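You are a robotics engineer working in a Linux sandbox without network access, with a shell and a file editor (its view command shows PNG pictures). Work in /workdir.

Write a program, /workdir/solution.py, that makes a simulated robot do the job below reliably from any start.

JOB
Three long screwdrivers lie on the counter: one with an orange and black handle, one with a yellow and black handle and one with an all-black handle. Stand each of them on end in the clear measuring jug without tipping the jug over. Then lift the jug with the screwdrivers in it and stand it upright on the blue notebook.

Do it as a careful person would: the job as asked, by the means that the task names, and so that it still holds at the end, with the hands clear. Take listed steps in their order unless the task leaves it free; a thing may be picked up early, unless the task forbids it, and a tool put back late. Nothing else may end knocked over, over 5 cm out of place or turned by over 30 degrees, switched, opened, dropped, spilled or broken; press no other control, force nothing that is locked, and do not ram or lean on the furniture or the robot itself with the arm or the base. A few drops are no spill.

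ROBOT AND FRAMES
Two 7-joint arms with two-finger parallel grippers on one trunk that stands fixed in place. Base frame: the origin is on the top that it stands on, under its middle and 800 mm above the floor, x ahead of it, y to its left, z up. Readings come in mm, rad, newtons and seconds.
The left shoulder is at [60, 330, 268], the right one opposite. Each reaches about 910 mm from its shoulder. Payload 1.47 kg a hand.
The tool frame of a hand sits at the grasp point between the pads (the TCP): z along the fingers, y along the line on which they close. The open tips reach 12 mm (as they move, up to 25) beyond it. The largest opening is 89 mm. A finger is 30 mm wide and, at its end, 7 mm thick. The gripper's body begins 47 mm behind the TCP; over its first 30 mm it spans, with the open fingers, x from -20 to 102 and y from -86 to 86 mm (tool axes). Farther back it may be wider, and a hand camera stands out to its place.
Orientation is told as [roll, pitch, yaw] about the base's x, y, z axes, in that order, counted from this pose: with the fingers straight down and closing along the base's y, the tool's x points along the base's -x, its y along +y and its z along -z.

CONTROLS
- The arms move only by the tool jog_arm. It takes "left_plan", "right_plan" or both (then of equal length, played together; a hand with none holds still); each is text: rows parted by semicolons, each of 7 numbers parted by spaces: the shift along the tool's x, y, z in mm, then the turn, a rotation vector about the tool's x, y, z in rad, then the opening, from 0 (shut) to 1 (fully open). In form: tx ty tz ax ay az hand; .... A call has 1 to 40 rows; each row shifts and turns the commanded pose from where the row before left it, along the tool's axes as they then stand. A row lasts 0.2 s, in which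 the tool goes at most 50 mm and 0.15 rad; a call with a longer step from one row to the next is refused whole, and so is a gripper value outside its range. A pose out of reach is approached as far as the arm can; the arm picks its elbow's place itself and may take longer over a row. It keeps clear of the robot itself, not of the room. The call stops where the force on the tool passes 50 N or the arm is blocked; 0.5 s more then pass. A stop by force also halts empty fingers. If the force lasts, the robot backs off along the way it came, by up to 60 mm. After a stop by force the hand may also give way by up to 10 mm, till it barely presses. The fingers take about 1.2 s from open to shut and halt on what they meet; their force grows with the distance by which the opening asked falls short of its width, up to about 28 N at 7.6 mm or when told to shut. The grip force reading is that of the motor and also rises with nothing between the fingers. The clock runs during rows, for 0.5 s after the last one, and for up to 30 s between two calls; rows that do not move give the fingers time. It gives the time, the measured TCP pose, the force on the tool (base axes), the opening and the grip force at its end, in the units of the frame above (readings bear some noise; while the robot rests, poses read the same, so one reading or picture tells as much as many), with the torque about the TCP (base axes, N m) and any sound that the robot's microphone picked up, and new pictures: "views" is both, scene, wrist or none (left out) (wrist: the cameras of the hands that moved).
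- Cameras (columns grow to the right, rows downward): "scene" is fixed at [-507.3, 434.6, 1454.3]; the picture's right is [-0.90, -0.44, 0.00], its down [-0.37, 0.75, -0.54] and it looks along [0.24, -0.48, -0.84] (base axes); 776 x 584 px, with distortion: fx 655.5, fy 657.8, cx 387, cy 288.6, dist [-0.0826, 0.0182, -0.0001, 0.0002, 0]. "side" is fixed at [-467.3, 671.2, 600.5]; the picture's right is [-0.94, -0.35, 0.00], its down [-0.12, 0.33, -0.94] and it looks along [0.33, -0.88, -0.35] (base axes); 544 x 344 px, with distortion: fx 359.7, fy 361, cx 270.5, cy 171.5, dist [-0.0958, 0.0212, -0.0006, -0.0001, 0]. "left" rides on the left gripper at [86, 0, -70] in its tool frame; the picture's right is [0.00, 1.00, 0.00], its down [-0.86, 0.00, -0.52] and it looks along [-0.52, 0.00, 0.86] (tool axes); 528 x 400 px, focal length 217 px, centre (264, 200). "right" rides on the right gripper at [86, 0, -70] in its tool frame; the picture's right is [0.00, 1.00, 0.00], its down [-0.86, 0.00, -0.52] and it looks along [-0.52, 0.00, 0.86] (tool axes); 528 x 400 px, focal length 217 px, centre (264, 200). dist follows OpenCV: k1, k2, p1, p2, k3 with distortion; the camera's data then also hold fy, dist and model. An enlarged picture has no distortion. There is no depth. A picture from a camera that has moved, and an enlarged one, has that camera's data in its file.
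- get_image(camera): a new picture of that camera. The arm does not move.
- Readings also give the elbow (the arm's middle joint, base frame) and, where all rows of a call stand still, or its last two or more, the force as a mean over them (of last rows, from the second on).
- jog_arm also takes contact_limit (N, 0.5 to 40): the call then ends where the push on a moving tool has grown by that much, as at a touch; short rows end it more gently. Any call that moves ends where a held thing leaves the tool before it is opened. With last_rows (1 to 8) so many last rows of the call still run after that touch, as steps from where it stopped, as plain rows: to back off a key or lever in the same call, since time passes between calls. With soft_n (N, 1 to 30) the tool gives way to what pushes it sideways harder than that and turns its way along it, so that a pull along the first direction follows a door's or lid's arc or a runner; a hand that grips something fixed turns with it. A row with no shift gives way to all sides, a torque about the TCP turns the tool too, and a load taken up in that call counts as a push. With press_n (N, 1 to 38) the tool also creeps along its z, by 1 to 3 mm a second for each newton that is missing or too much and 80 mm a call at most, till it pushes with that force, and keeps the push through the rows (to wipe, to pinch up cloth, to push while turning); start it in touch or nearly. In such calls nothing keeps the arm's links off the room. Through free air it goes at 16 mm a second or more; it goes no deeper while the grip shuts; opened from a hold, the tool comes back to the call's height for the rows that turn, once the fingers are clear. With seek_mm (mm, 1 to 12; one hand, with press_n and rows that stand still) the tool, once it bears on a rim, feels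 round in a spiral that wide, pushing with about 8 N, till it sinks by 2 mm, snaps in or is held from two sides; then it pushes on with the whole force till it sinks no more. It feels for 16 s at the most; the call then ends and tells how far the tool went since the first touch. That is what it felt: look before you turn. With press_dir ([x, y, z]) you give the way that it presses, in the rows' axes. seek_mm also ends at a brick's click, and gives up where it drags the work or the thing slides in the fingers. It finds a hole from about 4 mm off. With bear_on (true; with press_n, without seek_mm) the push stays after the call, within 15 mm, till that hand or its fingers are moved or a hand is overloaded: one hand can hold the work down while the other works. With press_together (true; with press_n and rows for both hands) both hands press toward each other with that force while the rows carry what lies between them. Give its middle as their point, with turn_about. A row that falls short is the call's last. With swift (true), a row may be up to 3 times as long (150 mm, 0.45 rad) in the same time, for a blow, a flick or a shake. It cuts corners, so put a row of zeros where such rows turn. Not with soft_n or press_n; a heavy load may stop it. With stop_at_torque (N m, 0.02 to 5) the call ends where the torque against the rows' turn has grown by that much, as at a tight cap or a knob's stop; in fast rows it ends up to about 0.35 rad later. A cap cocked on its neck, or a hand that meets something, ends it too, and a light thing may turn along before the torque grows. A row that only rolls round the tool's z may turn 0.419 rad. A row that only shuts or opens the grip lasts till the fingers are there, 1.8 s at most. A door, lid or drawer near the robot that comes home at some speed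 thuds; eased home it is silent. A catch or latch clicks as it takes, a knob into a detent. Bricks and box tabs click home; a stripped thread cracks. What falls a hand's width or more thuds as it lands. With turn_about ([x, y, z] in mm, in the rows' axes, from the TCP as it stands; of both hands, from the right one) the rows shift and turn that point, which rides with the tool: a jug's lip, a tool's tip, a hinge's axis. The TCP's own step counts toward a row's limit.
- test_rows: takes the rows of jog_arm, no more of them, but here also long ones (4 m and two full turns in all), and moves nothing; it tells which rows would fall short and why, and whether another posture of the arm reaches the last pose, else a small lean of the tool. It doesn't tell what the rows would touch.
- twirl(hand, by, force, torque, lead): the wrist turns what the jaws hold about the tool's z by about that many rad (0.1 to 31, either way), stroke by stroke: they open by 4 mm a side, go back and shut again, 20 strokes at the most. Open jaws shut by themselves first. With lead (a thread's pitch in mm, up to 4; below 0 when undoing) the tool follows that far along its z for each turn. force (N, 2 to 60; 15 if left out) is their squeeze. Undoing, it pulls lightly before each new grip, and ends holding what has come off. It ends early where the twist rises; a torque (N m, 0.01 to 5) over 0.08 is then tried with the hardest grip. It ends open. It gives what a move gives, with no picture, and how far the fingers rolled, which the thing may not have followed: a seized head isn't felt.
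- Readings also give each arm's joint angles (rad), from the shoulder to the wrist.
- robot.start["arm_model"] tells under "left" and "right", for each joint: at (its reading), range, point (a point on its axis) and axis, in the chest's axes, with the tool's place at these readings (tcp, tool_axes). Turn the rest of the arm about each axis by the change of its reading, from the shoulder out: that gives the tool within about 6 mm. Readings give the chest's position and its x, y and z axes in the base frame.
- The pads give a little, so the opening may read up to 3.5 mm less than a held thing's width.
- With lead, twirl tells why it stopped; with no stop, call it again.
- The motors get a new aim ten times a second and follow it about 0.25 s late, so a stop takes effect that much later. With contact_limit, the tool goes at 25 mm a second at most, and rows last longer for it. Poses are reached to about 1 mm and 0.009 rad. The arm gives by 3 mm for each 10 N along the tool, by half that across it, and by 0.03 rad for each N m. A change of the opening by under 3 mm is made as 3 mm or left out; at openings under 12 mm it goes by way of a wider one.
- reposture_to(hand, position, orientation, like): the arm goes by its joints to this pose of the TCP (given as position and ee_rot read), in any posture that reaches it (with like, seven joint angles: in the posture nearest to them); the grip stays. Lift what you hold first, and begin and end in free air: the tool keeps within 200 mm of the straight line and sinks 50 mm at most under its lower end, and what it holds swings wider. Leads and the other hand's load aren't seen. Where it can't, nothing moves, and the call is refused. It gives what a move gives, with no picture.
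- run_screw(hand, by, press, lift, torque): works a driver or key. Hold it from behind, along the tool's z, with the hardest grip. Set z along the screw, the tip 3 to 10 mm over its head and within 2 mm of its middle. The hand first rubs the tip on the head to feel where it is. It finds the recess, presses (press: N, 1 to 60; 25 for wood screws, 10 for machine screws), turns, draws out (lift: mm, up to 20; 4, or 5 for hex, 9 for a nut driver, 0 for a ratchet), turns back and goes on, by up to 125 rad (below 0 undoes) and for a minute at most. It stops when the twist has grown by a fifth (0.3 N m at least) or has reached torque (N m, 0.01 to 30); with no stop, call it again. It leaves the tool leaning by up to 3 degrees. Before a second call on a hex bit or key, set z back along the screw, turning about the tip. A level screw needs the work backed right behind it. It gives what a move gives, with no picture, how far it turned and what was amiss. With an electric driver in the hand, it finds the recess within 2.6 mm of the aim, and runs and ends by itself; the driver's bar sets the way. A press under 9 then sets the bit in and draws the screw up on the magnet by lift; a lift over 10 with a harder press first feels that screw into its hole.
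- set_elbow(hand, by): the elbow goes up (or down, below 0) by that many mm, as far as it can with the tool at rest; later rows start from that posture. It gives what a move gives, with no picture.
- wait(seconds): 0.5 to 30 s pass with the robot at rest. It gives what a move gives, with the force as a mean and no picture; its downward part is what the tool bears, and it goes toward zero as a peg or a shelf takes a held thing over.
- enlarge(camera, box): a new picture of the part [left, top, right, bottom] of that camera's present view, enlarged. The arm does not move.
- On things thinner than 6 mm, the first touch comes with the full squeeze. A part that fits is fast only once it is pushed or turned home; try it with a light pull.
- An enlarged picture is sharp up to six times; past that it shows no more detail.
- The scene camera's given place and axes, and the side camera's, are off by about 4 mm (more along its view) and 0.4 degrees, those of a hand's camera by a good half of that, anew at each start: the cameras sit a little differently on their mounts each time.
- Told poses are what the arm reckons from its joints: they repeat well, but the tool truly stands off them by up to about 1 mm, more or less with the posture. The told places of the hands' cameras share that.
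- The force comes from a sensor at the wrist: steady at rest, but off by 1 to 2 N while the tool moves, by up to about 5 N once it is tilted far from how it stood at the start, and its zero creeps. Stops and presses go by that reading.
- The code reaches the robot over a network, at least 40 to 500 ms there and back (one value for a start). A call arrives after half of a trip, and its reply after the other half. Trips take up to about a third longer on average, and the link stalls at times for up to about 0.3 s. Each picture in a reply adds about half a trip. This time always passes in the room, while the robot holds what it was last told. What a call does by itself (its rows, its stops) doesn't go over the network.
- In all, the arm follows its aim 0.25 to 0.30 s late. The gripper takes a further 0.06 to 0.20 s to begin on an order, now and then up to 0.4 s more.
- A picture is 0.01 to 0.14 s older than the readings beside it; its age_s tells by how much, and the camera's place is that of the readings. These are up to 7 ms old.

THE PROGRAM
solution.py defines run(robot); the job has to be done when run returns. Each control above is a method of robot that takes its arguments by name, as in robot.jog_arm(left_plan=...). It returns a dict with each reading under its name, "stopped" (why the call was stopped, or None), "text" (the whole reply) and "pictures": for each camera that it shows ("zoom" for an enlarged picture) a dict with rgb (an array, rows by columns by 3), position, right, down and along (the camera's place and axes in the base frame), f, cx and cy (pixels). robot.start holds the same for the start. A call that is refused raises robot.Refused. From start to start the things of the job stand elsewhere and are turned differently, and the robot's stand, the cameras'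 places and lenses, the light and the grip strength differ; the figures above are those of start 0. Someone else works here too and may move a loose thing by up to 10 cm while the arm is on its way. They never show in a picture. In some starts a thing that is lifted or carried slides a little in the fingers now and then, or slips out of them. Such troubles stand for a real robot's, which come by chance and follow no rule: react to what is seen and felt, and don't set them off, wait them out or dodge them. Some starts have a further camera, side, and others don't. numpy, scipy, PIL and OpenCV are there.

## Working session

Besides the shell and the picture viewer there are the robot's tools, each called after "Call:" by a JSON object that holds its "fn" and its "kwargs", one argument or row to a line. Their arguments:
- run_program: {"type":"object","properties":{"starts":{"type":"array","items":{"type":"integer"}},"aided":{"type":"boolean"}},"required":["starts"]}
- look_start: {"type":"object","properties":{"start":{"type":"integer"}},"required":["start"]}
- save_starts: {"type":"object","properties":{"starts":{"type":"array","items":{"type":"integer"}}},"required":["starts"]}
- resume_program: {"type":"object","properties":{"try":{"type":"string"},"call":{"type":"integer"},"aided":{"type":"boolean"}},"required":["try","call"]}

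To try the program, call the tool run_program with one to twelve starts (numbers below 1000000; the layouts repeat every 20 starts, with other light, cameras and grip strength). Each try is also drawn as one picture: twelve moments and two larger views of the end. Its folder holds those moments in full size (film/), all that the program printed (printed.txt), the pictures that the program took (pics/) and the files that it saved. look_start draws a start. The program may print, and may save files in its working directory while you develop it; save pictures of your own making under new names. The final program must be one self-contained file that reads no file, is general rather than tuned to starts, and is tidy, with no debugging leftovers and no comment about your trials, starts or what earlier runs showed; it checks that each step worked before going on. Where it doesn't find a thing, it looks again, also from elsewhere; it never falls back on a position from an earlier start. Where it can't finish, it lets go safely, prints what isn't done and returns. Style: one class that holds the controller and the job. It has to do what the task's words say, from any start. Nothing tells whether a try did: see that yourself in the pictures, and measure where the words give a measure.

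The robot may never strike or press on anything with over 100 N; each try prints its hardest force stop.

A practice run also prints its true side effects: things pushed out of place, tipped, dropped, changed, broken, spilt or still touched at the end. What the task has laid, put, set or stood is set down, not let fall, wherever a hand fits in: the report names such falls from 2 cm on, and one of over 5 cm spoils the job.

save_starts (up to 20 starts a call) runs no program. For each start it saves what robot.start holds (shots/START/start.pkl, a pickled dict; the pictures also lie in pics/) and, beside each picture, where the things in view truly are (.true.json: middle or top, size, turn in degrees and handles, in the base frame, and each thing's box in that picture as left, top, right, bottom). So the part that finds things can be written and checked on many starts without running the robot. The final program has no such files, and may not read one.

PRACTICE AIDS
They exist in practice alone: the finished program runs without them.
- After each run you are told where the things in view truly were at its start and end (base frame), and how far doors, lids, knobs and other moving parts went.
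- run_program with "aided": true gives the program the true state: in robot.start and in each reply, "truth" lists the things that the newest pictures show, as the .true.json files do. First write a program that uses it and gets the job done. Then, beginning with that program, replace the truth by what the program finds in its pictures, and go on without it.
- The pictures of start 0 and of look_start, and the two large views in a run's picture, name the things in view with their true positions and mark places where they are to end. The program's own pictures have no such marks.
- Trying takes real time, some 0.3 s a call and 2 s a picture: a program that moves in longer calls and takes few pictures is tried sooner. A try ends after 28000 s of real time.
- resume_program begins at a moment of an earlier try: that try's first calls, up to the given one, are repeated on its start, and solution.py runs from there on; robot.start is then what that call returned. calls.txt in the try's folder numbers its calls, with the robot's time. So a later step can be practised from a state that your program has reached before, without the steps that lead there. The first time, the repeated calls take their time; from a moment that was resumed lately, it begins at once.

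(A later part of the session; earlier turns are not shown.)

```bash
cd /workdir && cat src/3_vision.py
```

```text
    # ------------------------------------------------------------------ pictures

    @staticmethod
    def project(view, points):
        local = (points - view["position"]) @ np.array([view["right"], view["down"], view["along"]]).T
        plane = local[..., :2] / np.maximum(local[..., 2:], 1e-3)
        square = np.minimum((plane ** 2).sum(-1, keepdims=True), 2.0)
        k1, k2 = view.get("dist", (0, 0))[:2]
        focal = [view["f"], view.get("fy", view["f"])]
        return plane * (1 + k1 * square + k2 * square ** 2) * focal + [view["cx"], view["cy"]]

    def sample(self, view, layer, points):
        """A layer's values where the points appear; zero outside the picture."""
        pixels = np.clip(self.project(view, points) - 0.5, -9, 9999).astype(np.float32)
        values = cv2.remap(view[layer], pixels.reshape(-1, pixels.shape[-2], 2), None, cv2.INTER_LINEAR)
        return values.reshape(pixels.shape[:-1] + view[layer].shape[2:])

    @staticmethod
    def uncovered(picture, spheres):
        """Which pixels the spheres do not cover."""
        rows, columns = picture["rgb"].shape[:2]
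        plane = (np.dstack(np.meshgrid(np.arange(2, columns, 4), np.arange(2, rows, 4)))
                 - [picture["cx"], picture["cy"]]) / picture["f"]
        plane /= 1 + picture.get("dist", (0,))[0] * (plane ** 2).sum(-1, keepdims=True)
        rays = unit(picture["along"] + plane @ np.array([picture["right"], picture["down"]]))
        offsets = spheres[:, :3] - picture["position"]
        distances = np.linalg.norm(offsets, axis=1)
        sines = (spheres[:, 3] + 3.5 + 0.005 * distances) / distances
        covered = (rays @ unit(offsets[sines < 1]).T > np.sqrt(1 - sines[sines < 1] ** 2)).any(-1)
        return cv2.resize(1 - covered.astype(np.float32), (columns, rows))

    def study(self, picture):
        """The picture with one layer for each colour that matters, and one in which steel and edges shine."""
        logs = np.log(cv2.GaussianBlur(picture["rgb"].astype(np.float32), (0, 0), 0.6) + 4)
        warmth, gold, light = logs[..., 0] - logs[..., 1], logs[..., 1] - logs[..., 2], logs.mean(-1)
        seen = self.uncovered(picture, np.vstack([capsule_spheres(MAST_CAPSULES), *map(self.present_spheres, HANDS)]))
        counter = (warmth > 0.3) & (gold < 0.3) & (seen > 0.5)
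        cast, level = (np.median(gold[counter]), np.median(light[counter])) if counter.sum() > 500 else (0.1, 4.2)
        warmth, gold, light = warmth - 0.6 * (cast - 0.05), gold - cast, light - level
        vivid, hue = ramp(light, -0.8, -0.35) * ramp(gold, 0.1, 0.22), warmth - 0.4 * gold
        red, blue = (warmth > 0.21) & (gold < 0.17), ramp(gold, -0.18, -0.3) * ramp(warmth, 0.0, -0.12)
        layers = {
            "seen": 1.0,
            "bare": ndimage.grey_opening(np.maximum(red, blue), 9),
            "orange": vivid * ramp(hue, 0.02, 0.12),
            "yellow": vivid * ramp(hue, 0.08, -0.02) * ramp(warmth, -0.15, -0.05),
            "black": ramp(np.abs(warmth) + 0.3 * np.maximum(light, 0), 0.27, 0.13) * ramp(np.abs(gold), 0.35, 0.2),
            "blue": blue,
        }
        return {**picture, **{name: (layer * seen).astype(np.float32) for name, layer in layers.items()},
                "logs": logs, "shine": (light - 0.7 * np.hypot(warmth, gold)).astype(np.float32)}

    def apart_from(self, view, drivers):
        """A view in which the handles of these screwdrivers count as hidden."""
        handles = [self.driver_spheres(*item)[:HANDLE_SPHERES] for item in drivers.items()]
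        seen = self.uncovered(view, np.vstack([NO_SPHERES] + handles))
        return {**view, **{layer: view[layer] * seen for layer in ("seen", *DRIVERS)}}

    def snap(self, camera):
        return self.study(self.call("get_image", camera=camera)["pictures"][camera])

    def close_up(self, camera, view, point, radius):
        """An enlargement of what a camera's present view shows within a radius of a point."""
        size = np.array(view["rgb"].shape[1::-1])
        half = np.minimum(size / size[1] * radius * view["f"] / np.linalg.norm(point - view["position"]), size / 2)
        middle = np.clip(self.project(view, point), half, size - half)
        box = np.r_[middle - half, middle + half].astype(int).tolist()
        return self.study(self.call("enlarge", camera=camera, box=box)["pictures"]["zoom"])

    # ------------------------------------------------------------------ finding things

    def driver_match(self, view, name, butts, axes):
        """How well a picture shows the screwdriver in each of these poses, from 0 to 1."""
        size = DRIVERS[name]
        frames = make_pose(butts, axes, view["position"] - butts)[:, :3, :3].swapaxes(1, 2)
        camera = (frames @ (view["position"] - butts)[..., None]).swapaxes(1, 2)

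        def read(layer, points):
            """The points' columns: towards the camera, across the axis, and along it."""
            return self.sample(view, layer, butts[:, None] + points @ frames)

        def skin(layer, stations, turns=(-0.85, 0, 0.85)):
            """The share of a colour on the handle, as far as it faces the camera there."""
            stations, turns = lattice(stations, turns).T
            slopes = np.interp(stations + 0.5, *HANDLE_PROFILE) - np.interp(stations - 0.5, *HANDLE_PROFILE)
            points = heading(turns) * np.interp(stations, *HANDLE_PROFILE)[:, None] + stations[:, None] * UP
            facing = ramp((unit(heading(turns) - slopes[:, None] * UP) * unit(camera - points)).sum(-1), 0.15, 0.55)
            return ((read(layer, points) * facing).sum(1) + 0.5) / (facing.sum(1) + 0.7)

        def free_of(layer, points):
            return 0.25 + 0.75 * read("seen", points) - read(layer, points)

        def beside(stations, side):
            return np.array([(0, side * (np.interp(station, *HANDLE_PROFILE) + 5), station) for station in stations])

        def beyond(station, radius, turns):
            onward = np.cross(unit(camera - station * UP), [0, 1, 0])
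            return station * UP + radius * (np.cos(turns)[:, None] * onward + np.sin(turns)[:, None] * [0, 1, 0])

        ends = np.hstack([beyond(15, -21.5, np.array([-0.8, 0, 0.8])), beyond(95, 18.5, np.array([-0.7, 0.7]))])
        parts = [skin(name, (3.5, 10), np.arange(7) * 2 * np.pi / 7), skin("black", (25, 36, 47)),
                 skin("black", (57, 67, 77)), skin(name, (89, 96, 103)), free_of(name, ends).mean(1)]
        for side in (-1, 1):
            grip, rest = beside((28, 44, 60, 75), side), beside((12, 95), side)
            parts.append(np.c_[free_of("black", grip), free_of(name, rest)].mean(1))
        handle = np.prod(0.08 + 0.92 * np.array(parts), 0) ** 0.5
        line, aside = np.linspace(120 * UP, (size["length"] - 25) * UP, 8), np.array([0, size["shaft"] + 4, 0])
        ridge = read("shine", line) - np.maximum(read("shine", line + aside), read("shine", line - aside))
        return handle * (0.6 + 0.4 * (read("seen", line) * ramp(ridge, 0.0, 0.4)).mean(1))

    def seeds(self, view, layer, height):
        """Places at a height above the counter where a picture shows a colour."""
        return self.cells[(self.sample(view, layer, self.cells + height * UP) > 0.5) & self.counter, :2]

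    @staticmethod
    def best_fit(match, guesses, steps, count=5):
        """Refine the most promising of many guesses, and return the best match and its parameters."""
        if not len(guesses):
            return 0.0, np.zeros(len(steps))
        scores = np.concatenate([match(guesses[first:first + 5000]) for first in range(0, len(guesses), 5000)])
        fits = []
        for _ in range(count):
            guess = guesses[scores.argmax()]
            fits.append(refine(match, guess, steps))
            scores[(np.abs(guesses - guess) < 4 * np.array(steps)).all(1)] = -np.inf
        return best_of(fits)

    def find_lying(self, view, name):
        """The best match for a screwdriver that lies on the counter, and its pose."""
        def poses(rows):
            axes = heading(rows[..., 2])
            return rows * [1, 1, 0] + LYING_HEIGHT * UP - 50 * axes, axes

        def match(rows):
            away = np.linalg.norm(rows[:, :2] - self.place_of(name)[:2], axis=1) if name in self.lying else 0.0
            return self.driver_match(view, name, *poses(rows)) - 0.12 * ramp(away, 120, 300)

        grips = self.seeds(view, "black", LYING_HEIGHT)
        guesses = np.array([(*grip, turn) for grip in grips for turn in np.arange(24) * np.pi / 12])
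        score, row = self.best_fit(match, guesses, (4, 4, 0.07))
        return score, poses(row)

    def find_standing(self, view, name):
        """The best match for a screwdriver that stands on its tip in the jug and leans on its rim, and its pose."""
        length, middle = DRIVERS[name]["length"], self.jug_pose(self.jug)[:3, 3] + JUG_FLOOR * UP

        def poses(rows):
            """The rows' columns: the tip's place, the side of the rim, and how far inside it the axis passes."""
            tips = middle + np.insert(rows[..., :2], 2, 0, -1)
            radii = rim_radius(angle_between(rows[..., 2:3], self.jug[2] + np.pi)) - rows[..., 3:]
            axes = unit(tips - middle - heading(rows[..., 2]) * radii - (JUG_HEIGHT - JUG_FLOOR) * UP)
            return tips - length * axes, axes

        def match(rows):
            odd = ramp(np.linalg.norm(rows[:, :2], axis=1), 46, 66) + 0.3 * ramp(np.abs(rows[:, 3] - 16), 6, 30)
            colours = self.driver_match(view, name, *poses(rows))
            return colours * (1 + self.outline_match(view, name, *poses(rows))) - odd

        tips = [tip for tip in lattice(*[np.r_[-42:43:14]] * 2) if np.hypot(*tip) < 46]
        rests = lattice(np.arange(72) * np.pi / 36, (11, 18, 30))
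        score, row = self.best_fit(match, np.array([(*tip, *rest) for tip in tips for rest in rests]), (5, 5, 0.05, 2.5))
        return score, poses(row)

    def outline_match(self, view, name, butts, axes):
        """How much more of a screwdriver's outline and seams lies on edges than off them, in each of these poses."""
        frames = make_pose(butts, axes, view["position"] - butts)[:, :3, :3].swapaxes(1, 2)
        away, _, along = (frames @ (view["position"] - butts)[..., None]).swapaxes(0, 1)

        def on_edges(stations, sides):
            radii = np.interp(stations, *HANDLE_PROFILE, right=DRIVERS[name]["shaft"])
            slopes = np.interp(stations + 0.5, *HANDLE_PROFILE) - np.interp(stations - 0.5, *HANDLE_PROFILE)
            outward = heading(sides * np.arccos(np.clip((radii + slopes * (along - stations)) / away, -1, 1)))
            points = butts[:, None] + (outward * radii[:, None] + stations[:, None] * UP) @ frames
            normals = np.where(np.abs(sides)[:, None] < 1, UP, unit(outward - slopes[:, None] * UP)) @ frames
            contrast = [np.abs(self.sample(view, "logs", points + reach * normals)
                               - self.sample(view, "logs", points - reach * normals)).max(-1) for reach in (0.8, 2.0)]
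            lengths = np.minimum(np.linalg.norm(np.gradient(self.project(view, points), axis=1), axis=-1), 15)
            return ((ramp(np.array(contrast), 0.1, 0.6).mean(0) - 0.35) * lengths).sum(1)

        handle = np.r_[0, 0.5, 1.5, 3, 5, 8, 12, 16:101:6, 102, 104, 105, 106, 106.5]
        curves = [lattice(stations, [side]) for stations in (handle, np.arange(110, 146, 5)) for side in (-1, 1)]
        curves += [lattice([seam], np.linspace(-0.7, 0.7, 8)) for seam in HANDLE_SEAMS if name != "black"]
        return sum(on_edges(*curve.T) for curve in curves) / 400

    def find_held(self, view):
        """The best match for the held screwdriver between the pads, and its pose in the tool's frame."""
        hand, name, (butt, axis) = self.held
        tool, across = self.pose(hand), np.cross([0, 1, 0], axis)
        grip = butt - (butt @ axis) * axis

        def poses(rows):
            axes = np.cos(rows[..., 2:3]) * axis + np.sin(rows[..., 2:3]) * across
            return grip + rows[..., 1:2] * across + (butt @ axis + rows[..., :1]) * axes, axes

        def match(rows):
            butts, axes = poses(rows)
            butts = (butts + rows[:, 3:4] * [0, 1, 0]) @ tool[:3, :3].T + tool[:3, 3]
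            axes = unit(axes + rows[:, 4:] * [0, 1, 0]) @ tool[:3, :3].T
            change = np.minimum(np.linalg.norm(rows[:, :3] / [25, 16, 0.35], axis=1), 1)
            return self.outline_match(view, name, butts, axes) - 0.12 * change

        guesses = lattice(np.r_[-40:41:4], np.r_[-16:17:4], np.r_[-0.8:0.81:0.1], (-2.5, 0, 2.5), [0])
        score, row = self.best_fit(match, guesses, (2, 2, 0.04, 1, 0.015), 8)
        return score, poses(row)

    def find_notebook(self, view):
        """The best match for the notebook, and its middle and turn."""
        ticks = np.linspace(-1, 1, 7)
        border = np.array([point for point in lattice(ticks, ticks) if np.abs(point).max() == 1])
        inside, outside = border * (NOTEBOOK_HALF - 5), border * (NOTEBOOK_HALF + 7)

        def match(rows):
            axes = np.stack([heading(rows[:, 2]), heading(rows[:, 2] + np.pi / 2)], 1)
            middles = rows[:, None] * [1, 1, 0] + NOTEBOOK_TOP * UP
            inner, core, outer = (self.sample(view, "blue", middles + ring @ axes).mean(1)
                                  / (0.4 + 0.6 * self.sample(view, "seen", middles + ring @ axes).mean(1))
                                  for ring in (inside, inside / 2, outside))
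            away = 0.0 if self.notebook is None else np.linalg.norm(rows[:, :2] - self.notebook[:2], axis=1)
            return 0.6 * inner + 0.4 * core - outer - 0.08 * ramp(away, 10, 25)

        middles = self.seeds(view, "blue", NOTEBOOK_TOP)[::2]
        guesses = np.array([(*middle, turn) for middle in middles for turn in np.arange(12) * np.pi / 12])
        return self.best_fit(match, guesses, (6, 6, 0.1), 3)

    def thin_lines(self, view, points):
        """Thin bright lines on a level grid of points: their strength, turned by twice the angle of their normal."""
        shine = cv2.GaussianBlur(self.sample(view, "shine", points), (0, 0), 0.9)
        xx, yy, xy = (cv2.Sobel(shine, -1, *order) / 4 for order in ((0, 2), (2, 0), (1, 1)))
        turn = (yy - xx) - 2j * xy
        strength = np.minimum(np.abs(turn), -(xx + yy))
        return turn / (np.abs(turn) + 1e-9) * ramp(strength, 0.004, 0.03) * self.sample(view, "seen", points)

    def find_jug(self, view, near, radius, foot, step):
        """The best match for the jug's rim and foot around a place, and the jug's pose."""
        ticks = np.arange(-radius - 110, radius + 110, step)
        grid = np.insert(np.dstack(np.meshgrid(ticks + near[0], ticks + near[1], indexing="ij")), 2, foot, -1)
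        span = np.arange(-int(65 / step), int(65 / step) + 1) * step
        offsets = span[:, None] + 1j * span
        rim, base = (self.thin_lines(view, grid + height * UP) for height in (JUG_HEIGHT, JUG_FLOOR))
        votes = 0.0
        for lines, size, weight in ((rim, RIM_RADIUS, 0.75), (base, FOOT_RADIUS - 1.5, 0.25)):
            ring = np.exp(-0.5 * ((np.abs(offsets) - size) / (0.5 * step)) ** 2)
            ring = ring * np.exp(-2j * np.angle(offsets)) / ring.sum()
            votes += weight * signal.fftconvolve(lines, ring, "same").real
        cells = np.clip(np.round((grid[..., :2] + MAP_HALF) / CELL).astype(int), 0, len(self.counter) - 1)
        votes *= self.counter[cells[..., 0], cells[..., 1]]
        peak = np.unravel_index(votes.argmax(), votes.shape)

        def along(points):
            """The line strength along curves on the rim's level, given as complex offsets from the peak."""
            found = ndimage.map_coordinates(rim, [peak[0] + points.real / step, peak[1] + points.imag / step], order=1)
            return (-found * np.exp(-2j * np.angle(np.gradient(points, axis=-1)))).real.mean(-1)

        angles, turns = np.linspace(-0.45, 0.45, 19), np.exp(1j * np.radians(np.arange(0, 360, 3)))[:, None]
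        spout = -rim_radius(angles) * np.exp(1j * angles)
        plain = -RIM_RADIUS * np.exp(0.5j * angles)
        shape = np.maximum.reduce([along(turns * spout * scale) for scale in (0.98, 1, 1.02)]) - along(turns * plain)
        return votes.max(), np.array([*grid[peak][:2], np.angle(turns[shape.argmax(), 0]), foot])

    # ------------------------------------------------------------------ the map

    def carve(self, view):
        """Lower the height map to wherever this picture sees past to the counter or the notebook."""
        for height in np.arange(0, MAP_TOP, CELL):
            bare = self.sample(view, "bare", self.cells + height * UP) > 0.5
            self.heights[bare] = np.minimum(self.heights[bare], height)
        patches, _ = ndimage.label(ndimage.grey_closing(ndimage.grey_opening(self.heights, 3), 6) == 0)
        bare = self.cells[patches == 1 + np.bincount(patches[patches > 0] - 1, minlength=1).argmax(), :2]
        if len(bare):
            self.extent = np.percentile(bare, [0.2, 99.8], axis=0)
            self.counter = ((self.cells[..., :2] >= self.extent[0]) & (self.cells[..., :2] <= self.extent[1])).all(-1)

    def update_map(self):
        """Set the walls, and turn the height map, less all that has a shape of its own, into a distance field."""
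        low, high = self.extent
        facing = np.sign(low[0] + high[0])
        end = np.sign((self.focus if self.notebook is None else self.notebook)[1] - (low[1] + high[1]) / 2)
        self.walls = [(np.array([facing, 0, 0]), max(facing * self.extent[:, 0]) - CELL / 2),
                      (np.array([0, end, 0]), max(end * self.extent[:, 1]) + END_WALL_GAP)]
        known = [np.array([(0, 0, 0, 100)] + [(*arm["shoulder"], 100) for arm in self.arms.values()])]
        known += [self.driver_spheres(*item) + [0, 0, 0, 14] for item in self.lying.items()]
        if self.jug is not None:
            known += [self.jug_spheres() + [0, 0, 0, 8], np.array([(*self.jug[:2], 0, RIM_RADIUS)])]
        heights = self.heights * self.counter
        heights[sphere_gaps(np.insert(self.cells, 3, 0, -1), np.vstack(known) * [1, 1, 0, 1]) < 0] = 0
        heights = ndimage.grey_opening(heights, 3)
        heights[heights <= FLAT_CLUTTER] = 0
        free = np.arange(0, MAP_TOP + 110, CELL) >= heights[..., None]
        self.clutter_distance = (ndimage.distance_transform_edt(free) - 0.7) * CELL
```

```bash
cd /workdir && sed -n 1,290p src/4_job.py
```

```text
    # ------------------------------------------------------------------ looking

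    def place_of(self, thing):
        if thing in self.lying:
            return self.lying[thing][0] + 70 * self.lying[thing][1]
        known = {"jug": self.jug, "notebook": self.notebook}.get(thing)
        return None if known is None else np.r_[known[:2], 0]

    def is_held(self, name):
        return self.held is not None and self.held[1] == name

    def on_notebook(self, place, margin):
        """Whether a place lies over the notebook, at least a margin from its edges."""
        if self.notebook is None:
            return False
        axes = heading(self.notebook[2] + np.array([0, np.pi / 2]))[:, :2]
        return bool((np.abs(axes @ (place[:2] - self.notebook[:2])) < NOTEBOOK_HALF - margin).all())

    def spot_jug(self, view, near, radius, step):
        """The best match for the jug on the counter or on the notebook, and its pose."""
        feet = (0.0, NOTEBOOK_TOP) if self.on_notebook(near, -radius) else (0.0,)
        fits = [self.find_jug(view, near, radius, foot, step) for foot in feet]
        score, jug = best_of(fits)
        return score, fits[-1 if self.on_notebook(jug, -20) else 0][1]

    def set_jug(self, jug, turn=True):
        """Take a new pose for the jug, with or without its turn; what stands in it goes along."""
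        if self.jug is not None:
            jug = jug if turn else np.r_[jug[:2], self.jug[2], jug[3]]
            change = self.jug_pose(jug) @ np.linalg.inv(self.jug_pose(self.jug))
            self.standing = {name: carried(change, driver) for name, driver in self.standing.items()}
        self.jug = jug

    def survey(self, views):
        """Note where the things are in these pictures, and update the map. Returns what a hand's camera saw."""
        for view in views:
            self.carve(view)
        if self.extent is None:
            raise RuntimeError("the counter is not in sight")
        seen = set()

        def is_news(thing, place, close):
            """A hand's camera always counts, the far one only for what it shows in a new place."""
            if thing in seen:
                return False
            seen.update([thing] if close else [])
            return close or self.place_of(thing) is None or np.linalg.norm((place - self.place_of(thing))[:2]) > 28

        for view in views:
            close, view = "dist" not in view, self.apart_from(view, self.standing)
            for name in DRIVERS:
                if name not in self.standing and not self.is_held(name):
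                    score, driver = self.find_lying(view, name)
                    if score > SEEN_LYING and is_news(name, driver[0] + 70 * driver[1], close):
                        self.lying[name] = driver
            score, notebook = self.find_notebook(view)
            if score > SEEN_NOTEBOOK and is_news("notebook", notebook, close):
                self.notebook = notebook
            score, jug = self.spot_jug(view, self.extent.mean(0), np.ptp(self.extent, axis=0).max() / 2, 2.0)
            if score > SEEN_JUG and is_news("jug", jug[:3], close):
                if self.jug is None or np.linalg.norm(jug[:2] - self.jug[:2]) > 12:
                    self.set_jug(jug, turn=False)
        self.update_map()
        return seen

    def look_at(self, hand, point, distance, aslant=False):
        """Hold the hand's camera over a point, if asked from some side, and take a picture."""
        leans, sides, turns = lattice((0.3, 0.6) if aslant else (0, 0.3, 0.6), *[np.arange(8) * np.pi / 4] * 2).T
        sights = unit(leans[:, None] * heading(sides) - UP)
        camera = make_pose(CAMERA_IN_TOOL, [-0.25, 0.55 if self.held else 0, 1], [1, 0, 0])
        poses = make_pose(point - distance * sights, sights, heading(turns + sides / 8)) @ np.linalg.inv(camera)
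        spheres = self.tool_spheres(hand)
        clearance = self.tool_clearance(hand, poses, spheres)
        costs = np.where(clearance > 15, 3 * leans + ramp(clearance, 50, 15), np.inf)
        costs += self.random.random(len(costs)) * (1.5 if aslant else 0.8)
        self.travel_to_best(hand, self.ranked(hand, poses[:, None], costs, spheres))
        return self.snap(hand)

    def search_spots(self):
        """Places on the counter to look at, from the middle of the work outwards."""
        spots = self.cells[::22, ::22][self.counter[::22, ::22]]
        return list(spots[np.argsort(np.linalg.norm(spots - self.focus, axis=1))])

    def inspect(self, hand, thing):
        """Look at a thing from above until it is seen well. If it is not where it was, search for it."""
        spots, misses = self.search_spots(), 0
        for _ in range(12):
            believed = self.place_of(thing)
            searching = believed is None or misses > 1
            place = (spots.pop(0) if spots else self.focus) if searching else believed
            try:
                view = self.look_at(hand, place, 400 if thing == "jug" or searching else 330, aslant=misses == 1)
            except RuntimeError:
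                misses += 1
                continue
            seen = self.survey([view, self.snap("scene")])
            now = self.place_of(thing)
            if thing in seen and np.linalg.norm((now - place)[:2]) < 120:
                return view
            turned_up = now is not None and (believed is None or np.linalg.norm(now - believed) > 25)
            misses = 0 if thing in seen or turned_up else misses + 1
        self.lying.pop(thing, None)
        raise RuntimeError(f"no view shows the {thing} {'screwdriver ' * (thing in DRIVERS)}well")

    def inspect_jug(self, hand):
        """Measure the jug from above, and note which screwdrivers stand in it and how."""
        sought, found = [name for name in DRIVERS if name not in self.lying and not self.is_held(name)], {}
        for attempt in range(3):
            view = self.look_at(hand, self.place_of("jug"), 400, aslant=True) if attempt else self.inspect(hand, "jug")
            zoom = self.close_up(hand, view, self.place_of("jug") + JUG_HEIGHT * UP, 135)
            score, jug = self.spot_jug(zoom, self.jug, 25, 1.0)
            if score > SEEN_JUG:
                self.set_jug(jug)
            for name in (name for name in sought if name not in found):
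                match, driver = self.find_standing(self.apart_from(zoom, found), name)
                if match > SEEN_STANDING:
                    found[name] = self.standing[name] = driver
                    self.lying.pop(name, None)
            if score > SEEN_JUG and len(found) == len(self.standing):
                break
        for name in set(self.standing) - set(found):
            views = [self.apart_from(picture, self.standing) for picture in (view, self.snap("scene"))]
            match, driver = best_of([self.find_lying(picture, name) for picture in views])
            if match > SEEN_LYING:
                self.lying[name] = driver
                del self.standing[name]
        score, jug = self.jug_in_scene(30)
        if score > SEEN_JUG:
            self.scene_error = jug[:2] - self.jug[:2]
        self.update_map()

    def jug_in_scene(self, radius):
        scene = self.robot.start["pictures"]["scene"]
        view = self.close_up("scene", scene, self.place_of("jug") + 80 * UP, radius + 120)
        return self.spot_jug(view, self.jug, radius, 1.5)

    def check_jug_in_place(self, hand=None):
        """Raise if the far camera, or that of the given hand, shows the jug somewhere else."""
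        score, jug = self.spot_jug(self.snap(hand), self.jug, 120, 1.5) if hand else (0.0, None)
        if score < SEEN_JUG:
            score, jug = self.jug_in_scene(120)
            jug[:2] -= self.scene_error
        if score > GLIMPSED_JUG and np.linalg.norm(jug[:2] - self.jug[:2]) > 11:
            self.set_jug(jug, turn=False)
            raise RuntimeError("the jug has moved")

    # ------------------------------------------------------------------ choosing and parking a hand

    def take_hand(self, things, choice):
        """Choose a hand for the things, on an odd choice the farther one, and move the other out of the way."""
        places = np.array([place for place in map(self.place_of, things) if place is not None] or [self.focus])
        reach = {hand: np.linalg.norm((places - self.arms[hand]["shoulder"])[:, :2], axis=1) for hand in HANDS}
        nearer, farther = sorted(HANDS, key=lambda hand: reach[hand].max())
        hand, other = (farther, nearer) if choice % 2 and reach[farther][0] < 750 else (nearer, farther)
        self.park(other)
        self.set_opening(hand, FULL_GAP)
        return hand

    def park(self, hand):
        shoulder, other = self.arms[hand]["shoulder"], self.arms[HANDS[hand == "left"]]["shoulder"]
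        busy = [self.place_of(thing) for thing in (*DRIVERS, "jug", "notebook")] + [self.focus, other]
        busy = np.array([place[:2] for place in busy if place is not None])

        def room(poses):
            return np.linalg.norm(poses[..., None, :2, 3] - busy, axis=-1).min(-1)

        sides, turns = lattice(np.arange(16) * np.pi / 8, np.arange(4) * np.pi / 2).T
        poses = make_pose(shoulder + 300 * heading(sides) + 130 * UP, -UP, heading(sides + turns))
        spheres = self.tool_spheres(hand)
        wanted = min(room(poses).max(), 600)
        if room(self.pose(hand)) < wanted - 120:
            costs = np.where(self.tool_clearance(hand, poses, spheres) > 60, 4 * ramp(room(poses), wanted, 0), np.inf)
            self.travel_to_best(hand, self.ranked(hand, poses[:, None], costs, spheres))

    # ------------------------------------------------------------------ taking a screwdriver

    def grasps(self, hand, name, view):
        """Ways to take a lying screwdriver: legs (from above down to it), their costs and the hand's openings."""
        butt, axis = self.lying[name]
        across, near_butt = np.cross(UP, axis), DRIVERS[name]["station"]
        slants, stations, flips, gaps, draws = lattice(
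            np.radians((42, 52, 62, 72, 81, 90, 105, 120)), near_butt + np.array([-7, 0, 7, 22, 36]),
            (1, -1), PICK_GAPS, (0, 50, -50)).T
        middles = butt + stations[:, None] * axis
        sweep = lattice(np.r_[-21:22:3], np.r_[-42:-19:3, 21:43:3]) @ np.array([axis, across])
        cable = self.sample(view, "shine", middles[:, None] * [1, 1, 0] + 4 * UP + sweep).max(1) > 0.5
        heights = np.where(cable, 9.0, 4.0) + 24 * np.sin(slants) + 15 * np.abs(np.cos(slants))
        pointing = np.cos(slants)[:, None] * axis - np.sin(slants)[:, None] * UP
        poses = make_pose(middles - pointing * ((heights - LYING_HEIGHT) / np.sin(slants))[:, None], pointing,
                          flips[:, None] * axis)
        lifts = HOVER * UP - draws[:, None] * axis
        legs = np.stack([shifted(poses, lifts * share) for share in (1, 0.6, 0.3, 0)], 1)
        clearance = np.zeros(len(legs))
        for gap in PICK_GAPS:
            spheres = self.hand_spheres(gap)
            clearance[gaps == gap] = self.tool_clearance(hand, legs[gaps == gap], spheres, (name,), True).min(1)
        rises = np.insert(lifts[:, None, None] * np.linspace(0.2, 1, 6)[:, None, None], 3, 0, -1)
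        snag = self.room_gaps(hand, self.driver_spheres(name, self.lying[name]) + rises, (name,), True).min((1, 2))
        costs = (2 * np.abs(slants - np.radians(66)) + np.abs(stations - near_butt) / 20 + np.abs(draws) / 100
                 + 0.6 * (flips < 0) + 0.6 * cable + 0.7 * (gaps < PICK_GAPS[0])
                 + 2 * ramp(clearance, 20, 0) + 3 * ramp(snag, 10, -10))
        return legs, np.where(clearance > 2, costs, np.inf), gaps

    def pick_up(self, hand, name):
        legs, costs, gaps = self.grasps(hand, name, self.inspect(hand, name))
        options = self.ranked(hand, legs, costs, self.hand_spheres(PICK_GAPS[0]), batches=20, travel=0.2)
        for rank, (_, index, _) in enumerate(options[:8]):
            if self.insertions(hand, name, carried(np.linalg.inv(legs[index, -1]), self.lying[name]), 2)[1]:
                options.insert(0, options.pop(rank))
                break
        index = self.travel_to_best(hand, options)
        driver = carried(np.linalg.inv(legs[index, -1]), self.lying[name])
        self.set_opening(hand, gaps[index])
        leg = shifted(legs[index], self.fine_aim(hand, name))
        try:
            if not (self.glide(hand, leg[:2]) and self.glide(hand, leg[-1:], step=4, touch=5)):
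                if np.linalg.norm(self.pose(hand)[:3, 3] - leg[-1, :3, 3]) > 16:
                    raise RuntimeError(f"the hand meets something at the {name} screwdriver")
                self.glide(hand, [shifted(self.pose(hand), 2 * UP)])
            self.set_opening(hand, 0.0)
            if not self.is_gripping(hand):
                self.set_opening(hand, gaps[index])
                raise RuntimeError(f"the {name} screwdriver is not between the fingers")
            del self.lying[name]
            self.hold(hand, name, driver)
        finally:
            self.glide(hand, leg[:1], step=12)

    def fine_aim(self, hand, name):
        """The small sideways shift that brings the hand over a lying screwdriver. Raises if that has moved."""
        butt, axis = self.lying[name]
        view, across = self.snap(hand), np.cross(UP, axis)
        score, found = self.find_lying(view, name)
        change = found[0] + 50 * found[1] - butt - 50 * axis
        if score > 0.25 and abs(change @ across) < 10 and abs(change @ axis) < 22 and found[1] @ axis > 0.97:
            return (change @ across) * across
        if score > SEEN_LYING:
            self.lying[name] = found
        elif self.sample(view, "seen", butt + np.r_[10:101:10][:, None] * axis).mean() < 0.8:
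            return np.zeros(3)
        raise RuntimeError(f"the {name} screwdriver has moved")

    def is_gripping(self, hand):
        return 22 < self.gap(hand) < 38

    def hold(self, hand, name, driver):
        self.held, self.load[hand] = (hand, name, driver), self.driver_spheres(name, driver)

    def let_go(self, hand, gap):
        self.held, self.load[hand] = None, NO_SPHERES
        self.set_opening(hand, gap)

    def check_grip(self):
        hand, name, _ = self.held
        if not self.is_gripping(hand):
            self.let_go(hand, RELEASE_GAP)
            raise RuntimeError(f"the {name} screwdriver has slipped out")

    def has_slid(self):
        """Look at the held screwdriver, and note its new pose if it has slid in the fingers."""
        self.check_grip()
        hand, name, (butt, axis) = self.held
        score, found = self.find_held(self.snap(hand))
        change = found[0] - butt + DRIVERS[name]["length"] * (found[1] - axis)
        if score > SEEN_HELD and (np.linalg.norm(change) > 28 or abs(change @ axis) > 12):
            self.hold(hand, name, found)
            return True
        return False

    def lay_down(self):
        """Lay the held screwdriver on a free part of the counter, well away from the arm's base."""
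        self.has_slid()
        hand, name, held = self.held
        spots = self.cells[::5, ::5][self.counter[::5, ::5]]
        reach = np.linalg.norm((spots - self.arms[hand]["shoulder"])[:, :2], axis=1)
        spots = spots[(reach > 220) & (reach < 560) & [not self.on_notebook(spot, -120) for spot in spots]]
        room = np.minimum(self.room_gaps(hand, np.insert(spots + 20 * UP, 3, 0, -1), low=True),
                          np.minimum(spots[:, :2] - self.extent[0], self.extent[1] - spots[:, :2]).min(1))
        spots = spots[np.argsort(np.linalg.norm(spots - self.focus, axis=1) / 10 - np.minimum(room, 170))[:16]]
        index, turns = lattice(range(len(spots)), np.arange(12) * np.pi / 6).T
        in_hand = make_pose(held[0] + 70 * held[1], held[1], UP)
        poses = make_pose(spots[index.astype(int)] + LYING_HEIGHT * UP, heading(turns), -UP) @ np.linalg.inv(in_hand)
        legs = np.stack([shifted(poses, height * UP) for height in (HOVER, 30, 0)], 1)
        spheres = np.vstack([self.hand_spheres(PICK_GAPS[0]), self.load[hand]])
        clearance = self.tool_clearance(hand, legs, spheres, low=True).min(1)
        costs = np.where(clearance > 10, index / 10 + 2 * ramp(clearance, 50, 10), np.inf)
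        leg = legs[self.travel_to_best(hand, self.ranked(hand, legs, costs, spheres))]
        self.glide(hand, leg[:2], step=15, touch=4)
        self.lower(hand, self.pose(hand)[2, 3] - leg[2, 2, 3] + 4, 2)
```

```bash
cd /workdir && sed -n 290,541p src/4_job.py; cat src/5_tail.py; cat dev/devtail.py; cat dev/build.sh
```

```text
        self.lower(hand, self.pose(hand)[2, 3] - leg[2, 2, 3] + 4, 2)
        self.lying[name] = carried(self.pose(hand), held)
        self.let_go(hand, PICK_GAPS[0])
        self.glide(hand, leg[:1])

    # ------------------------------------------------------------------ standing it in the jug

    def crowding(self, hand, circle):
        """The cost of letting the next handle lean on each side of the rim, given the best sides for the later ones.

        The handles must keep apart and leave a part of the rim free, and the last should come nearest the arm.
        """
        foot = self.place_of("jug")
        taken = [[bearing(butt - foot)] for butt, _ in self.standing.values()]
        sides = lattice(*taken, *[circle] * (len(DRIVERS) - len(taken)))
        pinches = self.jug[2] + np.radians(np.r_[40:111:10, -110:-39:10])
        free = angle_between(sides[..., None], pinches).min(1).max(1)
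        far = ramp(angle_between(sides, bearing(self.arms[hand]["shoulder"] - foot)), 0.6, 2.4)
        costs = (4 * ramp(free, 1.55, 0.8) + 3 * ramp(angle_between(sides, np.roll(sides, 1, 1)), 1.5, 0.7).sum(1)
                 + 0.7 * ramp(angle_between(sides, self.jug[2] + np.pi), 0.7, 0.3).sum(1)
                 + far @ (np.array([0, 1.5, 3]) * (np.arange(len(DRIVERS)) > len(taken))))
        return costs.reshape(len(circle), -1).min(1)

    def insertions(self, hand, name, held, batches=10):
        """Ways to stand a held screwdriver in the jug: legs (straight down to the floor), and their ranking."""
        circle, foot = np.arange(24) * np.pi / 12, self.jug_pose(self.jug)[:3, 3]
        sides, offsets, leans, spins = lattice(circle, (-8, 1, 10), (22, 32), circle).T
        outward = heading(sides)
        tips = foot + JUG_FLOOR * UP + offsets[:, None] * outward
        axes = unit(tips - (foot + JUG_HEIGHT * UP + leans[:, None] * outward))
        in_hand = make_pose(held[0] + DRIVERS[name]["length"] * held[1], held[1], UP)
        poses = make_pose(tips, axes, heading(sides + spins)) @ np.linalg.inv(in_hand)
        reaching = angle_between(sides + spins, bearing(foot - self.arms[hand]["shoulder"]))
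        fingers = self.tool_clearance(hand, poses, self.hand_spheres(RELEASE_GAP))
        costs = (np.interp(sides, circle, self.crowding(hand, circle)) + 0.4 * np.abs(np.sin(spins))
                 + (10 - offsets) / 25 + (32 - leans) / 20 + 1.5 * ramp(reaching, 0.7, 2.5) + 3 * ramp(fingers, 14, 0))
        keep = np.argsort(np.where(fingers > 3, costs, np.inf))[:min(600, (fingers > 3).sum())]
        if not len(keep):
            return None, []
        poses, costs = poses[keep], costs[keep]
        top = max([JUG_HEIGHT] + [butt[2] - foot[2] for butt, _ in self.standing.values()]) + 25
        legs = np.stack([shifted(poses, height * UP) for height in np.linspace(top, 0, 7)], 1)
        handle, shaft = np.split(self.driver_spheres(name, held), [HANDLE_SPHERES])
        spheres = np.vstack([self.hand_spheres(34), handle])
        leaving = self.tool_clearance(hand, self.way_out(poses), self.hand_spheres(RELEASE_GAP))
        clearance = np.minimum(self.tool_clearance(hand, legs, spheres).min(1), leaving.min(0))
        brushing = self.room_gaps(hand, placed(legs, shaft), low=True).min((1, 2))
        costs += 2 * ramp(clearance, 10, 0) + 2 * ramp(brushing, 6, -8)
        costs[clearance < 3] = np.inf
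        return legs, self.ranked(hand, legs, costs, np.vstack([spheres, shaft]), batches, 0.2)

    @staticmethod
    def way_out(pose):
        """The poses through which the open hand leaves a standing screwdriver."""
        steps = ((2, 0), (12, 45), (60, 70))
        return np.array([shifted(pose, rise * UP - back * pose[..., :3, 2]) for rise, back in steps])

    def stand_in_jug(self):
        self.has_slid()
        hand, name, held = self.held
        legs, options = self.insertions(hand, name, held)
        if not options:
            self.lay_down()
            raise RuntimeError(f"the {name} screwdriver has to be taken anew")
        leg = legs[self.travel_to_best(hand, options)]
        if self.has_slid():
            raise RuntimeError(f"the {name} screwdriver has slid in the fingers")
        self.check_jug_in_place()
        try:
            nearly = self.glide(hand, [leg[0], shifted(leg[-1], 35 * UP)], step=8, touch=4)
            landed = nearly and self.lower(hand, 35 + 18, 1.5)
            self.check_grip()
            if not landed:
                raise RuntimeError(f"the {name} screwdriver does not land on the jug's floor")
            self.check_jug_in_place()
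        except RuntimeError:
            self.glide(hand, leg[:1], step=10)
            raise
        self.standing[name] = carried(self.pose(hand), held)
        self.let_go(hand, RELEASE_GAP)
        self.glide(hand, self.way_out(self.pose(hand)), step=10)
        self.inspect_jug(hand)
        if name not in self.standing:
            raise RuntimeError(f"the {name} screwdriver has not stayed in the jug")

    # ------------------------------------------------------------------ the jug

    def pinches(self, hand):
        """Ways to pinch the jug's wall: legs (above the rim, on it) and their costs."""
        sides, tilts, flips = lattice(np.arange(36) * np.pi / 18, (0, -0.3, 0.3, -0.55, 0.55), (1, -1)).T
        outward, foot = heading(sides), self.jug_pose(self.jug)[:3, 3]
        along_rim, up_wall = np.cross(UP, outward), unit(UP + outward * (RIM_RADIUS - FOOT_RADIUS) / JUG_HEIGHT)
        pointing = np.sin(tilts)[:, None] * along_rim - np.cos(tilts)[:, None] * up_wall
        poses = make_pose(foot + (RIM_RADIUS - 1) * outward + JUG_HEIGHT * UP - PINCH_DEPTH * up_wall
                          - pointing * 8 * np.abs(tilts)[:, None], pointing, flips[:, None] * along_rim)
        ways = np.stack([shifted(poses, height * up_wall) for height in (0, 20, 45, 70)], 1)
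        clearance = self.tool_clearance(hand, ways, self.hand_spheres(PINCH_GAP)).min(1)
        weights = sum((butt + 70 * axis - foot) / 5 for butt, axis in self.standing.values())
        from_handle = np.degrees(angle_between(sides, self.jug[2]))
        costs = (2 * np.abs(tilts) + 4 * ramp(clearance, 9, 0) + np.abs(along_rim @ weights) / 10
                 + 2 * ramp(from_handle, 45, 30) + 4 * ramp(from_handle, 125, 155))
        return ways[:, [3, 0]], np.where(clearance > 1, costs, np.inf)

    def carries(self, hand, pinch):
        """Ways to carry the jug from a pinch to the notebook: legs (lifted, ..., set down) and their costs."""
        start = self.jug_pose(self.jug)
        turns, along, across, bows = lattice(np.radians(np.r_[-180:181:30]), (-12, 0, 12), (-30, 0, 30),
                                             (0, -130, 130)).T
        middles = (np.r_[self.notebook[:2], NOTEBOOK_TOP] + along[:, None] * heading(self.notebook[2])
                   + across[:, None] * heading(self.notebook[2] + np.pi / 2))
        way = (middles - start[:3, 3]) * [1, 1, 0]
        bends = bows[:, None] * np.cross(UP, unit(way))
        jugs = [make_pose([*self.jug[:2], CARRY_HEIGHT] + share * way + np.sin(share * np.pi) * bends, UP,
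                          heading(self.jug[2] + share * turns)) for share in np.linspace(0, 1, 7)]
        jugs.append(make_pose(middles, UP, heading(self.jug[2] + turns)))
        legs = np.stack(jugs, 1) @ np.linalg.inv(start) @ pinch
        spheres = np.vstack([self.hand_spheres(PINCH_GAP), placed(np.linalg.inv(pinch), self.jug_spheres())])
        clearance = self.tool_clearance(hand, legs, spheres, ("jug",), True)
        clearance = clearance[:, 1:].min(1) - np.minimum(clearance[:, 0] - 8, 0)
        stretch = np.linalg.norm(legs[..., :3, 3] - 270 * legs[..., :3, 2] - self.arms[hand]["shoulder"], axis=-1)
        costs = (0.5 * np.abs(turns) + np.abs(along) / 12 + np.abs(across) / 40 + np.abs(bows) / 100
                 + 3 * ramp(clearance, 30, 0) + 6 * ramp(stretch.max(1), 670, 790))
        return legs, np.where(clearance > 4, costs, np.inf)

    def move_jug(self, hand):
        ways, pinch_costs = self.pinches(hand)
        legs, costs = [], []
        for index in np.argsort(pinch_costs)[:min(40, np.isfinite(pinch_costs).sum())]:
            carries, carry_costs = self.carries(hand, ways[index, 1])
            for best in np.argsort(carry_costs)[:20]:
                legs.append([*ways[index], *carries[best], shifted(carries[best, -1], 70 * UP)])
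                costs.append(pinch_costs[index] + carry_costs[best])
        self.set_opening(hand, PINCH_GAP)
        options = self.ranked(hand, np.array(legs), np.array(costs), self.hand_spheres(PINCH_GAP), 20, 0.2)
        leg = legs[self.travel_to_best(hand, options)]
        self.check_jug_in_place(hand)
        way_up = np.linalg.inv(leg[1]) @ leg[0]
        try:
            if not self.glide(hand, leg[:2], step=5, touch=2.5):
                raise RuntimeError("the fingers meet the jug's rim")
            self.carry_jug(hand, leg[2:-2])
        finally:
            self.set_opening(hand, PINCH_GAP)
            self.glide(hand, [self.pose(hand) @ way_up], step=10)

    def carry_jug(self, hand, way):
        """Shut the fingers on the wall, carry the jug over the notebook, and stand it down wherever the way ends."""
        in_hand = np.linalg.inv(self.pose(hand)) @ self.jug_pose(self.jug)
        empty = self.borne_weight(hand)

        def note_jug():
            pose = self.pose(hand) @ in_hand
            self.set_jug(np.array([*pose[:2, 3], bearing(pose[:3, 0]), pose[2, 3]]))

        self.set_opening(hand, 0.0)
        try:
            if not self.glide(hand, way[:1], step=5) or self.borne_weight(hand) - empty < 2.0:
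                raise RuntimeError("the jug does not come up")
            for _ in range(3):
                if not self.glide(hand, way[1:], step=12):
                    raise RuntimeError("the jug has slipped or met something")
                note_jug()
                if not self.notebook_has_moved(hand):
                    break
                legs, costs = self.carries(hand, self.pose(hand))
                costs += self.follow(hand, legs, np.tile(self.joints(hand), (len(legs), 1)), self.tool_spheres(hand))
                if np.isinf(costs.min()):
                    raise RuntimeError("the notebook has moved out of reach")
                way = legs[costs.argmin(), :-1]
        finally:
            weight = self.borne_weight(hand) - empty
            if weight > 1.0:
                self.lower(hand, (self.pose(hand) @ in_hand)[2, 3] + 4, weight)
            note_jug()
            self.set_jug(np.r_[self.jug[:3], NOTEBOOK_TOP * self.on_notebook(self.jug, 0)])

    def notebook_has_moved(self, hand):
        """Look for the notebook under the carried jug, and note its new place if it has one."""
        for camera in (hand, "scene"):
            score, notebook = self.find_notebook(self.apart_from(self.snap(camera), self.standing))
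            if score > SEEN_NOTEBOOK:
                moved = np.linalg.norm(notebook[:2] - self.notebook[:2]) > 25
                self.notebook = notebook if moved else self.notebook
                return moved
        return False

    # ------------------------------------------------------------------ the job

    def jug_is_placed(self):
        return self.jug is not None and self.on_notebook(self.jug, FOOT_RADIUS)

    def next_task(self):
        """The next screwdriver (first those that gave least trouble, then those nearest the jug), or the jug."""
        def order(name):
            place, jug = self.place_of(name), self.place_of("jug")
            return self.setbacks[name] // 2, np.inf if place is None or jug is None else np.linalg.norm(place - jug)

        waiting = [name for name in DRIVERS if name not in self.standing]
        return self.held[1] if self.held else min(waiting, key=order, default="jug")

    def handle_driver(self, name):
        if self.held and not self.is_gripping(self.held[0]):
            self.let_go(self.held[0], RELEASE_GAP)
        if self.held and self.setbacks[name] % 3 == 0:
            self.lay_down()
        if self.held:
            self.inspect_jug(self.held[0])
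        else:
            hand = self.take_hand((name, "jug"), self.setbacks[name] // 2)
            if not self.standing or name not in self.lying:
                self.inspect_jug(hand)
            if name in self.standing:
                return
            self.pick_up(hand, name)
        self.stand_in_jug()

    def handle_jug(self):
        hand = self.take_hand(("jug", "notebook"), self.setbacks["jug"] // 2)
        self.inspect(hand, "notebook")
        self.inspect_jug(hand)
        if len(self.standing) == len(DRIVERS) and not self.jug_is_placed():
            self.move_jug(hand)
            self.set_opening(hand, FULL_GAP)
            self.inspect_jug(hand)
        self.finished = len(self.standing) == len(DRIVERS) and self.jug_is_placed()
        if not self.finished:
            raise RuntimeError("the jug with all three screwdrivers is not seen on the notebook")

    def attempt(self, step, *arguments):
        """Run a step, and tell whether it went through."""
        try:
            step(*arguments)
        except (RuntimeError, self.robot.Refused) as trouble:
            print(f"Setback: {trouble}.")
            return False
        return True

    def run(self):
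        pictures = self.robot.start["pictures"]
        in_sight = self.attempt(self.survey, [self.study(pictures[camera]) for camera in (*HANDS, "scene")])
        while in_sight and not self.finished and max(self.setbacks.values()) < MOST_SETBACKS:
            task = self.next_task()
            self.variety = min(0.4 * self.setbacks[task], 2.0)
            if not (self.attempt(self.handle_jug) if task == "jug" else self.attempt(self.handle_driver, task)):
                self.setbacks[task] += 1
        for _ in range(3):
            if self.held:
                self.attempt(self.lay_down)
        for name in DRIVERS:
            if name not in self.standing:
                print(f"Not done: the {name} screwdriver does not stand in the jug.")
        print("Done." if self.finished else "Not done: the filled jug has not been seen standing on the notebook.")


def run(robot):
    ScrewdriverJob(robot).run()


import pickle, sys, time, traceback
np.set_printoptions(precision=1, suppress=True, linewidth=200)
TN = {'orange': 'cross screwdriver', 'yellow': 'flat screwdriver', 'black': 'nut driver'}


class Dev(ScrewdriverJob):
    def __init__(s, robot):
        s.logf = open('log.txt', 'w'); s.n = 0; s.T = {}; s.metas = []; s.fresh = set()
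        super().__init__(robot); s.note(robot.start)

    def log(s, *a):
        print(*a, file=s.logf, flush=True)

    def note(s, rep):
        if rep.get('truth'):
            s.fresh = {t['name'] for t in rep['truth']}
            s.T.update({t['name']: t for t in rep['truth']})

    def tdriver(s, n):
        t = s.T[TN[n]]; c = np.array(t['centre'], float); d = unit(c - np.array(t['handles'][0]))
        return c - d * DRIVERS[n]['length'] / 2, d

    def tjug(s):
        t = s.T['measuring jug']; y = np.radians(t['yaw'])
        return np.array([t['centre'][0] - 15 * np.cos(y), t['centre'][1] - 15 * np.sin(y), y, t['foot_top_z'][0]])

    def derr(s, n, d):
        if TN[n] not in s.T: return ''
        B, A = s.tdriver(n); L = DRIVERS[n]['length']
        return '[%s grip %s tip %s %s]' % (n, (B + 50 * A - d[0] - 50 * d[1]).round(), (B + L * A - d[0] - L * d[1]).round(), '' if TN[n] in s.fresh else 'old')

    def jerr(s, j):
        if 'measuring jug' not in s.T: return ''
        J = s.tjug(); return '[jug %s yaw %.0f z %.0f/%.0f tilt %s]' % ((J[:2] - j[:2]).round(), np.degrees(angle_between(J[2], j[2])), j[3], J[3], s.T['measuring jug']['tilt'])

    def call(s, control, **k):
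        s.n += 1
        chain = [f.name for f in traceback.extract_stack()[:-1] if f.name not in ('call', 'play', 'run', 'attempt', 'logged', 'travel', 'travel_to_best', 'snap', '<module>')]
        try:
            rep = super().call(control, **k)
        except s.robot.Refused as e:
            s.log(s.n, control, 'REFUSED', str(e)[:100], s.joints(k['hand']).round(2).tolist() if 'like' in k else '', np.round(k.get('like', 0), 2).tolist()); raise
        s.note(rep)
        h = k.get('hand') or ('left' if 'left_plan' in k else 'right' if 'right_plan' in k else None)
        if h:
            x = ' dq %.2f' % np.abs(s.joints(h) - k['like']).max() if 'like' in k else ' rows %d lim %s' % (k[h + '_plan'].count(';') + 1, k.get('contact_limit'))
            s.log(s.n, control[:3], h[0], '/'.join(chain[-2:]), s.pose(h)[:3, 3].round(), 'gap', s.gap(h), 'F', rep[h + '_wrist_force'], 'T', rep[h + '_torque'], x, ('STOP ' + rep['stopped'][:110].replace('the force on the tool changed by as much as was asked; the commanded pose', 'TOUCH')) if rep['stopped'] else '', *[(a, rep[a]) for a in rep if 'sound' in a or 'leant' in a or 'heard' in a or 'microphone' in a])
        elif control == 'wait':
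            s.log(s.n, 'wait', rep['left_wrist_force'], rep['left_torque'], rep['right_wrist_force'], rep['right_torque'])
        for c, p in (rep.get('pictures') or {}).items():
            pickle.dump(dict(pic={**p, 'rgb': cv2.imencode('.png', p['rgb'])[1]}, why=chain[-2:], cam=k.get('camera'), T=s.T, fresh=s.fresh,
                             readings={a: b for a, b in s.readings.items() if a not in ('pictures', 'truth', 'text')},
                             lying=s.lying, standing=s.standing, jug=s.jug, notebook=s.notebook, held=s.held, extent=s.extent), open('v%03d.pkl' % s.n, 'wb'))
        return rep

    def survey(s, views):
        seen = super().survey(views)
        s.log('   survey', s.n, sorted(seen), *[s.derr(*i) for i in s.lying.items()], s.jerr(s.jug) if s.jug is not None else 'nojug',
              'nb', None if s.notebook is None or 'notebook' not in s.T else (s.T['notebook']['centre'][:2] - s.notebook[:2]).round(), [round(w[1]) for w in s.walls])
        return seen

    def find_standing(s, view, name):
        r = super().find_standing(view, name); tip = r[1][0] + DRIVERS[name]['length'] * r[1][1]
        s.log('   standing', s.n, '%.2f' % r[0], s.derr(name, r[1]), 'side %.0f lean %.0f tip %s' % (np.degrees(bearing(r[1][0] - s.place_of('jug'))), np.degrees(np.arccos(-r[1][1][2])), (tip[:2] - s.jug[:2]).round())); return r

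    def inspect_jug(s, hand):
        super().inspect_jug(hand); s.log('   in jug', list(s.standing))

    def find_lying(s, view, name):
        r = super().find_lying(view, name); who = sys._getframe(1).f_code.co_name
        if who != 'survey': s.log('   lying', s.n, who, '%.2f' % r[0], s.derr(name, r[1]), 'change', (r[1][0] - s.lying[name][0]).round() if name in s.lying else '')
        return r

    def find_held(s, view):
        r = super().find_held(view); _, n, (b, a) = s.held; c = r[1][0] - b + DRIVERS[n]['length'] * (r[1][1] - a)
        s.log('   held', s.n, '%.2f' % r[0], 'flip %+d' % np.sign(a[0]), 'slant %.0f' % np.degrees(np.arccos(a[2])), 'tip change %.0f along %.0f' % (np.linalg.norm(c), c @ a)); return r

    def find_notebook(s, view):
        r = super().find_notebook(view)
        if sys._getframe(1).f_code.co_name != 'survey': s.log('   notebook', s.n, '%.2f' % r[0], (r[1][:2] - s.notebook[:2]).round())
        return r

    def spot_jug(s, view, near, radius, step):
        r = super().spot_jug(view, near, radius, step)
        if radius < 200: s.log('   jug', s.n, sys._getframe(1).f_code.co_name, '%.2f' % r[0], (r[1][:2] - s.jug[:2]).round(), s.jerr(r[1]))
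        return r

    def travel_to_best(s, hand, options):
        s.log('   plan', sys._getframe(1).f_code.co_name, len(options), [round(float(o[0]), 1) for o in options[:3]])
        return super().travel_to_best(hand, options)

    def attempt(s, step, *a):
        s.log('TASK', step.__name__, a[0] if a and isinstance(a[0], str) else '', s.n)
        def logged(*a):
            try: step(*a)
            except Exception as e:
                s.log('SETBACK', repr(e)); raise
        return super().attempt(logged, *a)


def run(robot):
    t = time.time(); job = Dev(robot); job.run(); print('calls', job.n, 'clock', job.readings['clock'], 'real %.0f' % (time.time() - t))
cd /workdir; cat src/1_head.py src/2_motion.py src/3_vision.py src/4_job.py src/5_tail.py > solution.py
if [ "$1" = dev ]; then cat dev/devtail.py >> solution.py; fi
python -c "import ast;ast.parse(open('/workdir/solution.py').read())" && wc -l solution.py
```

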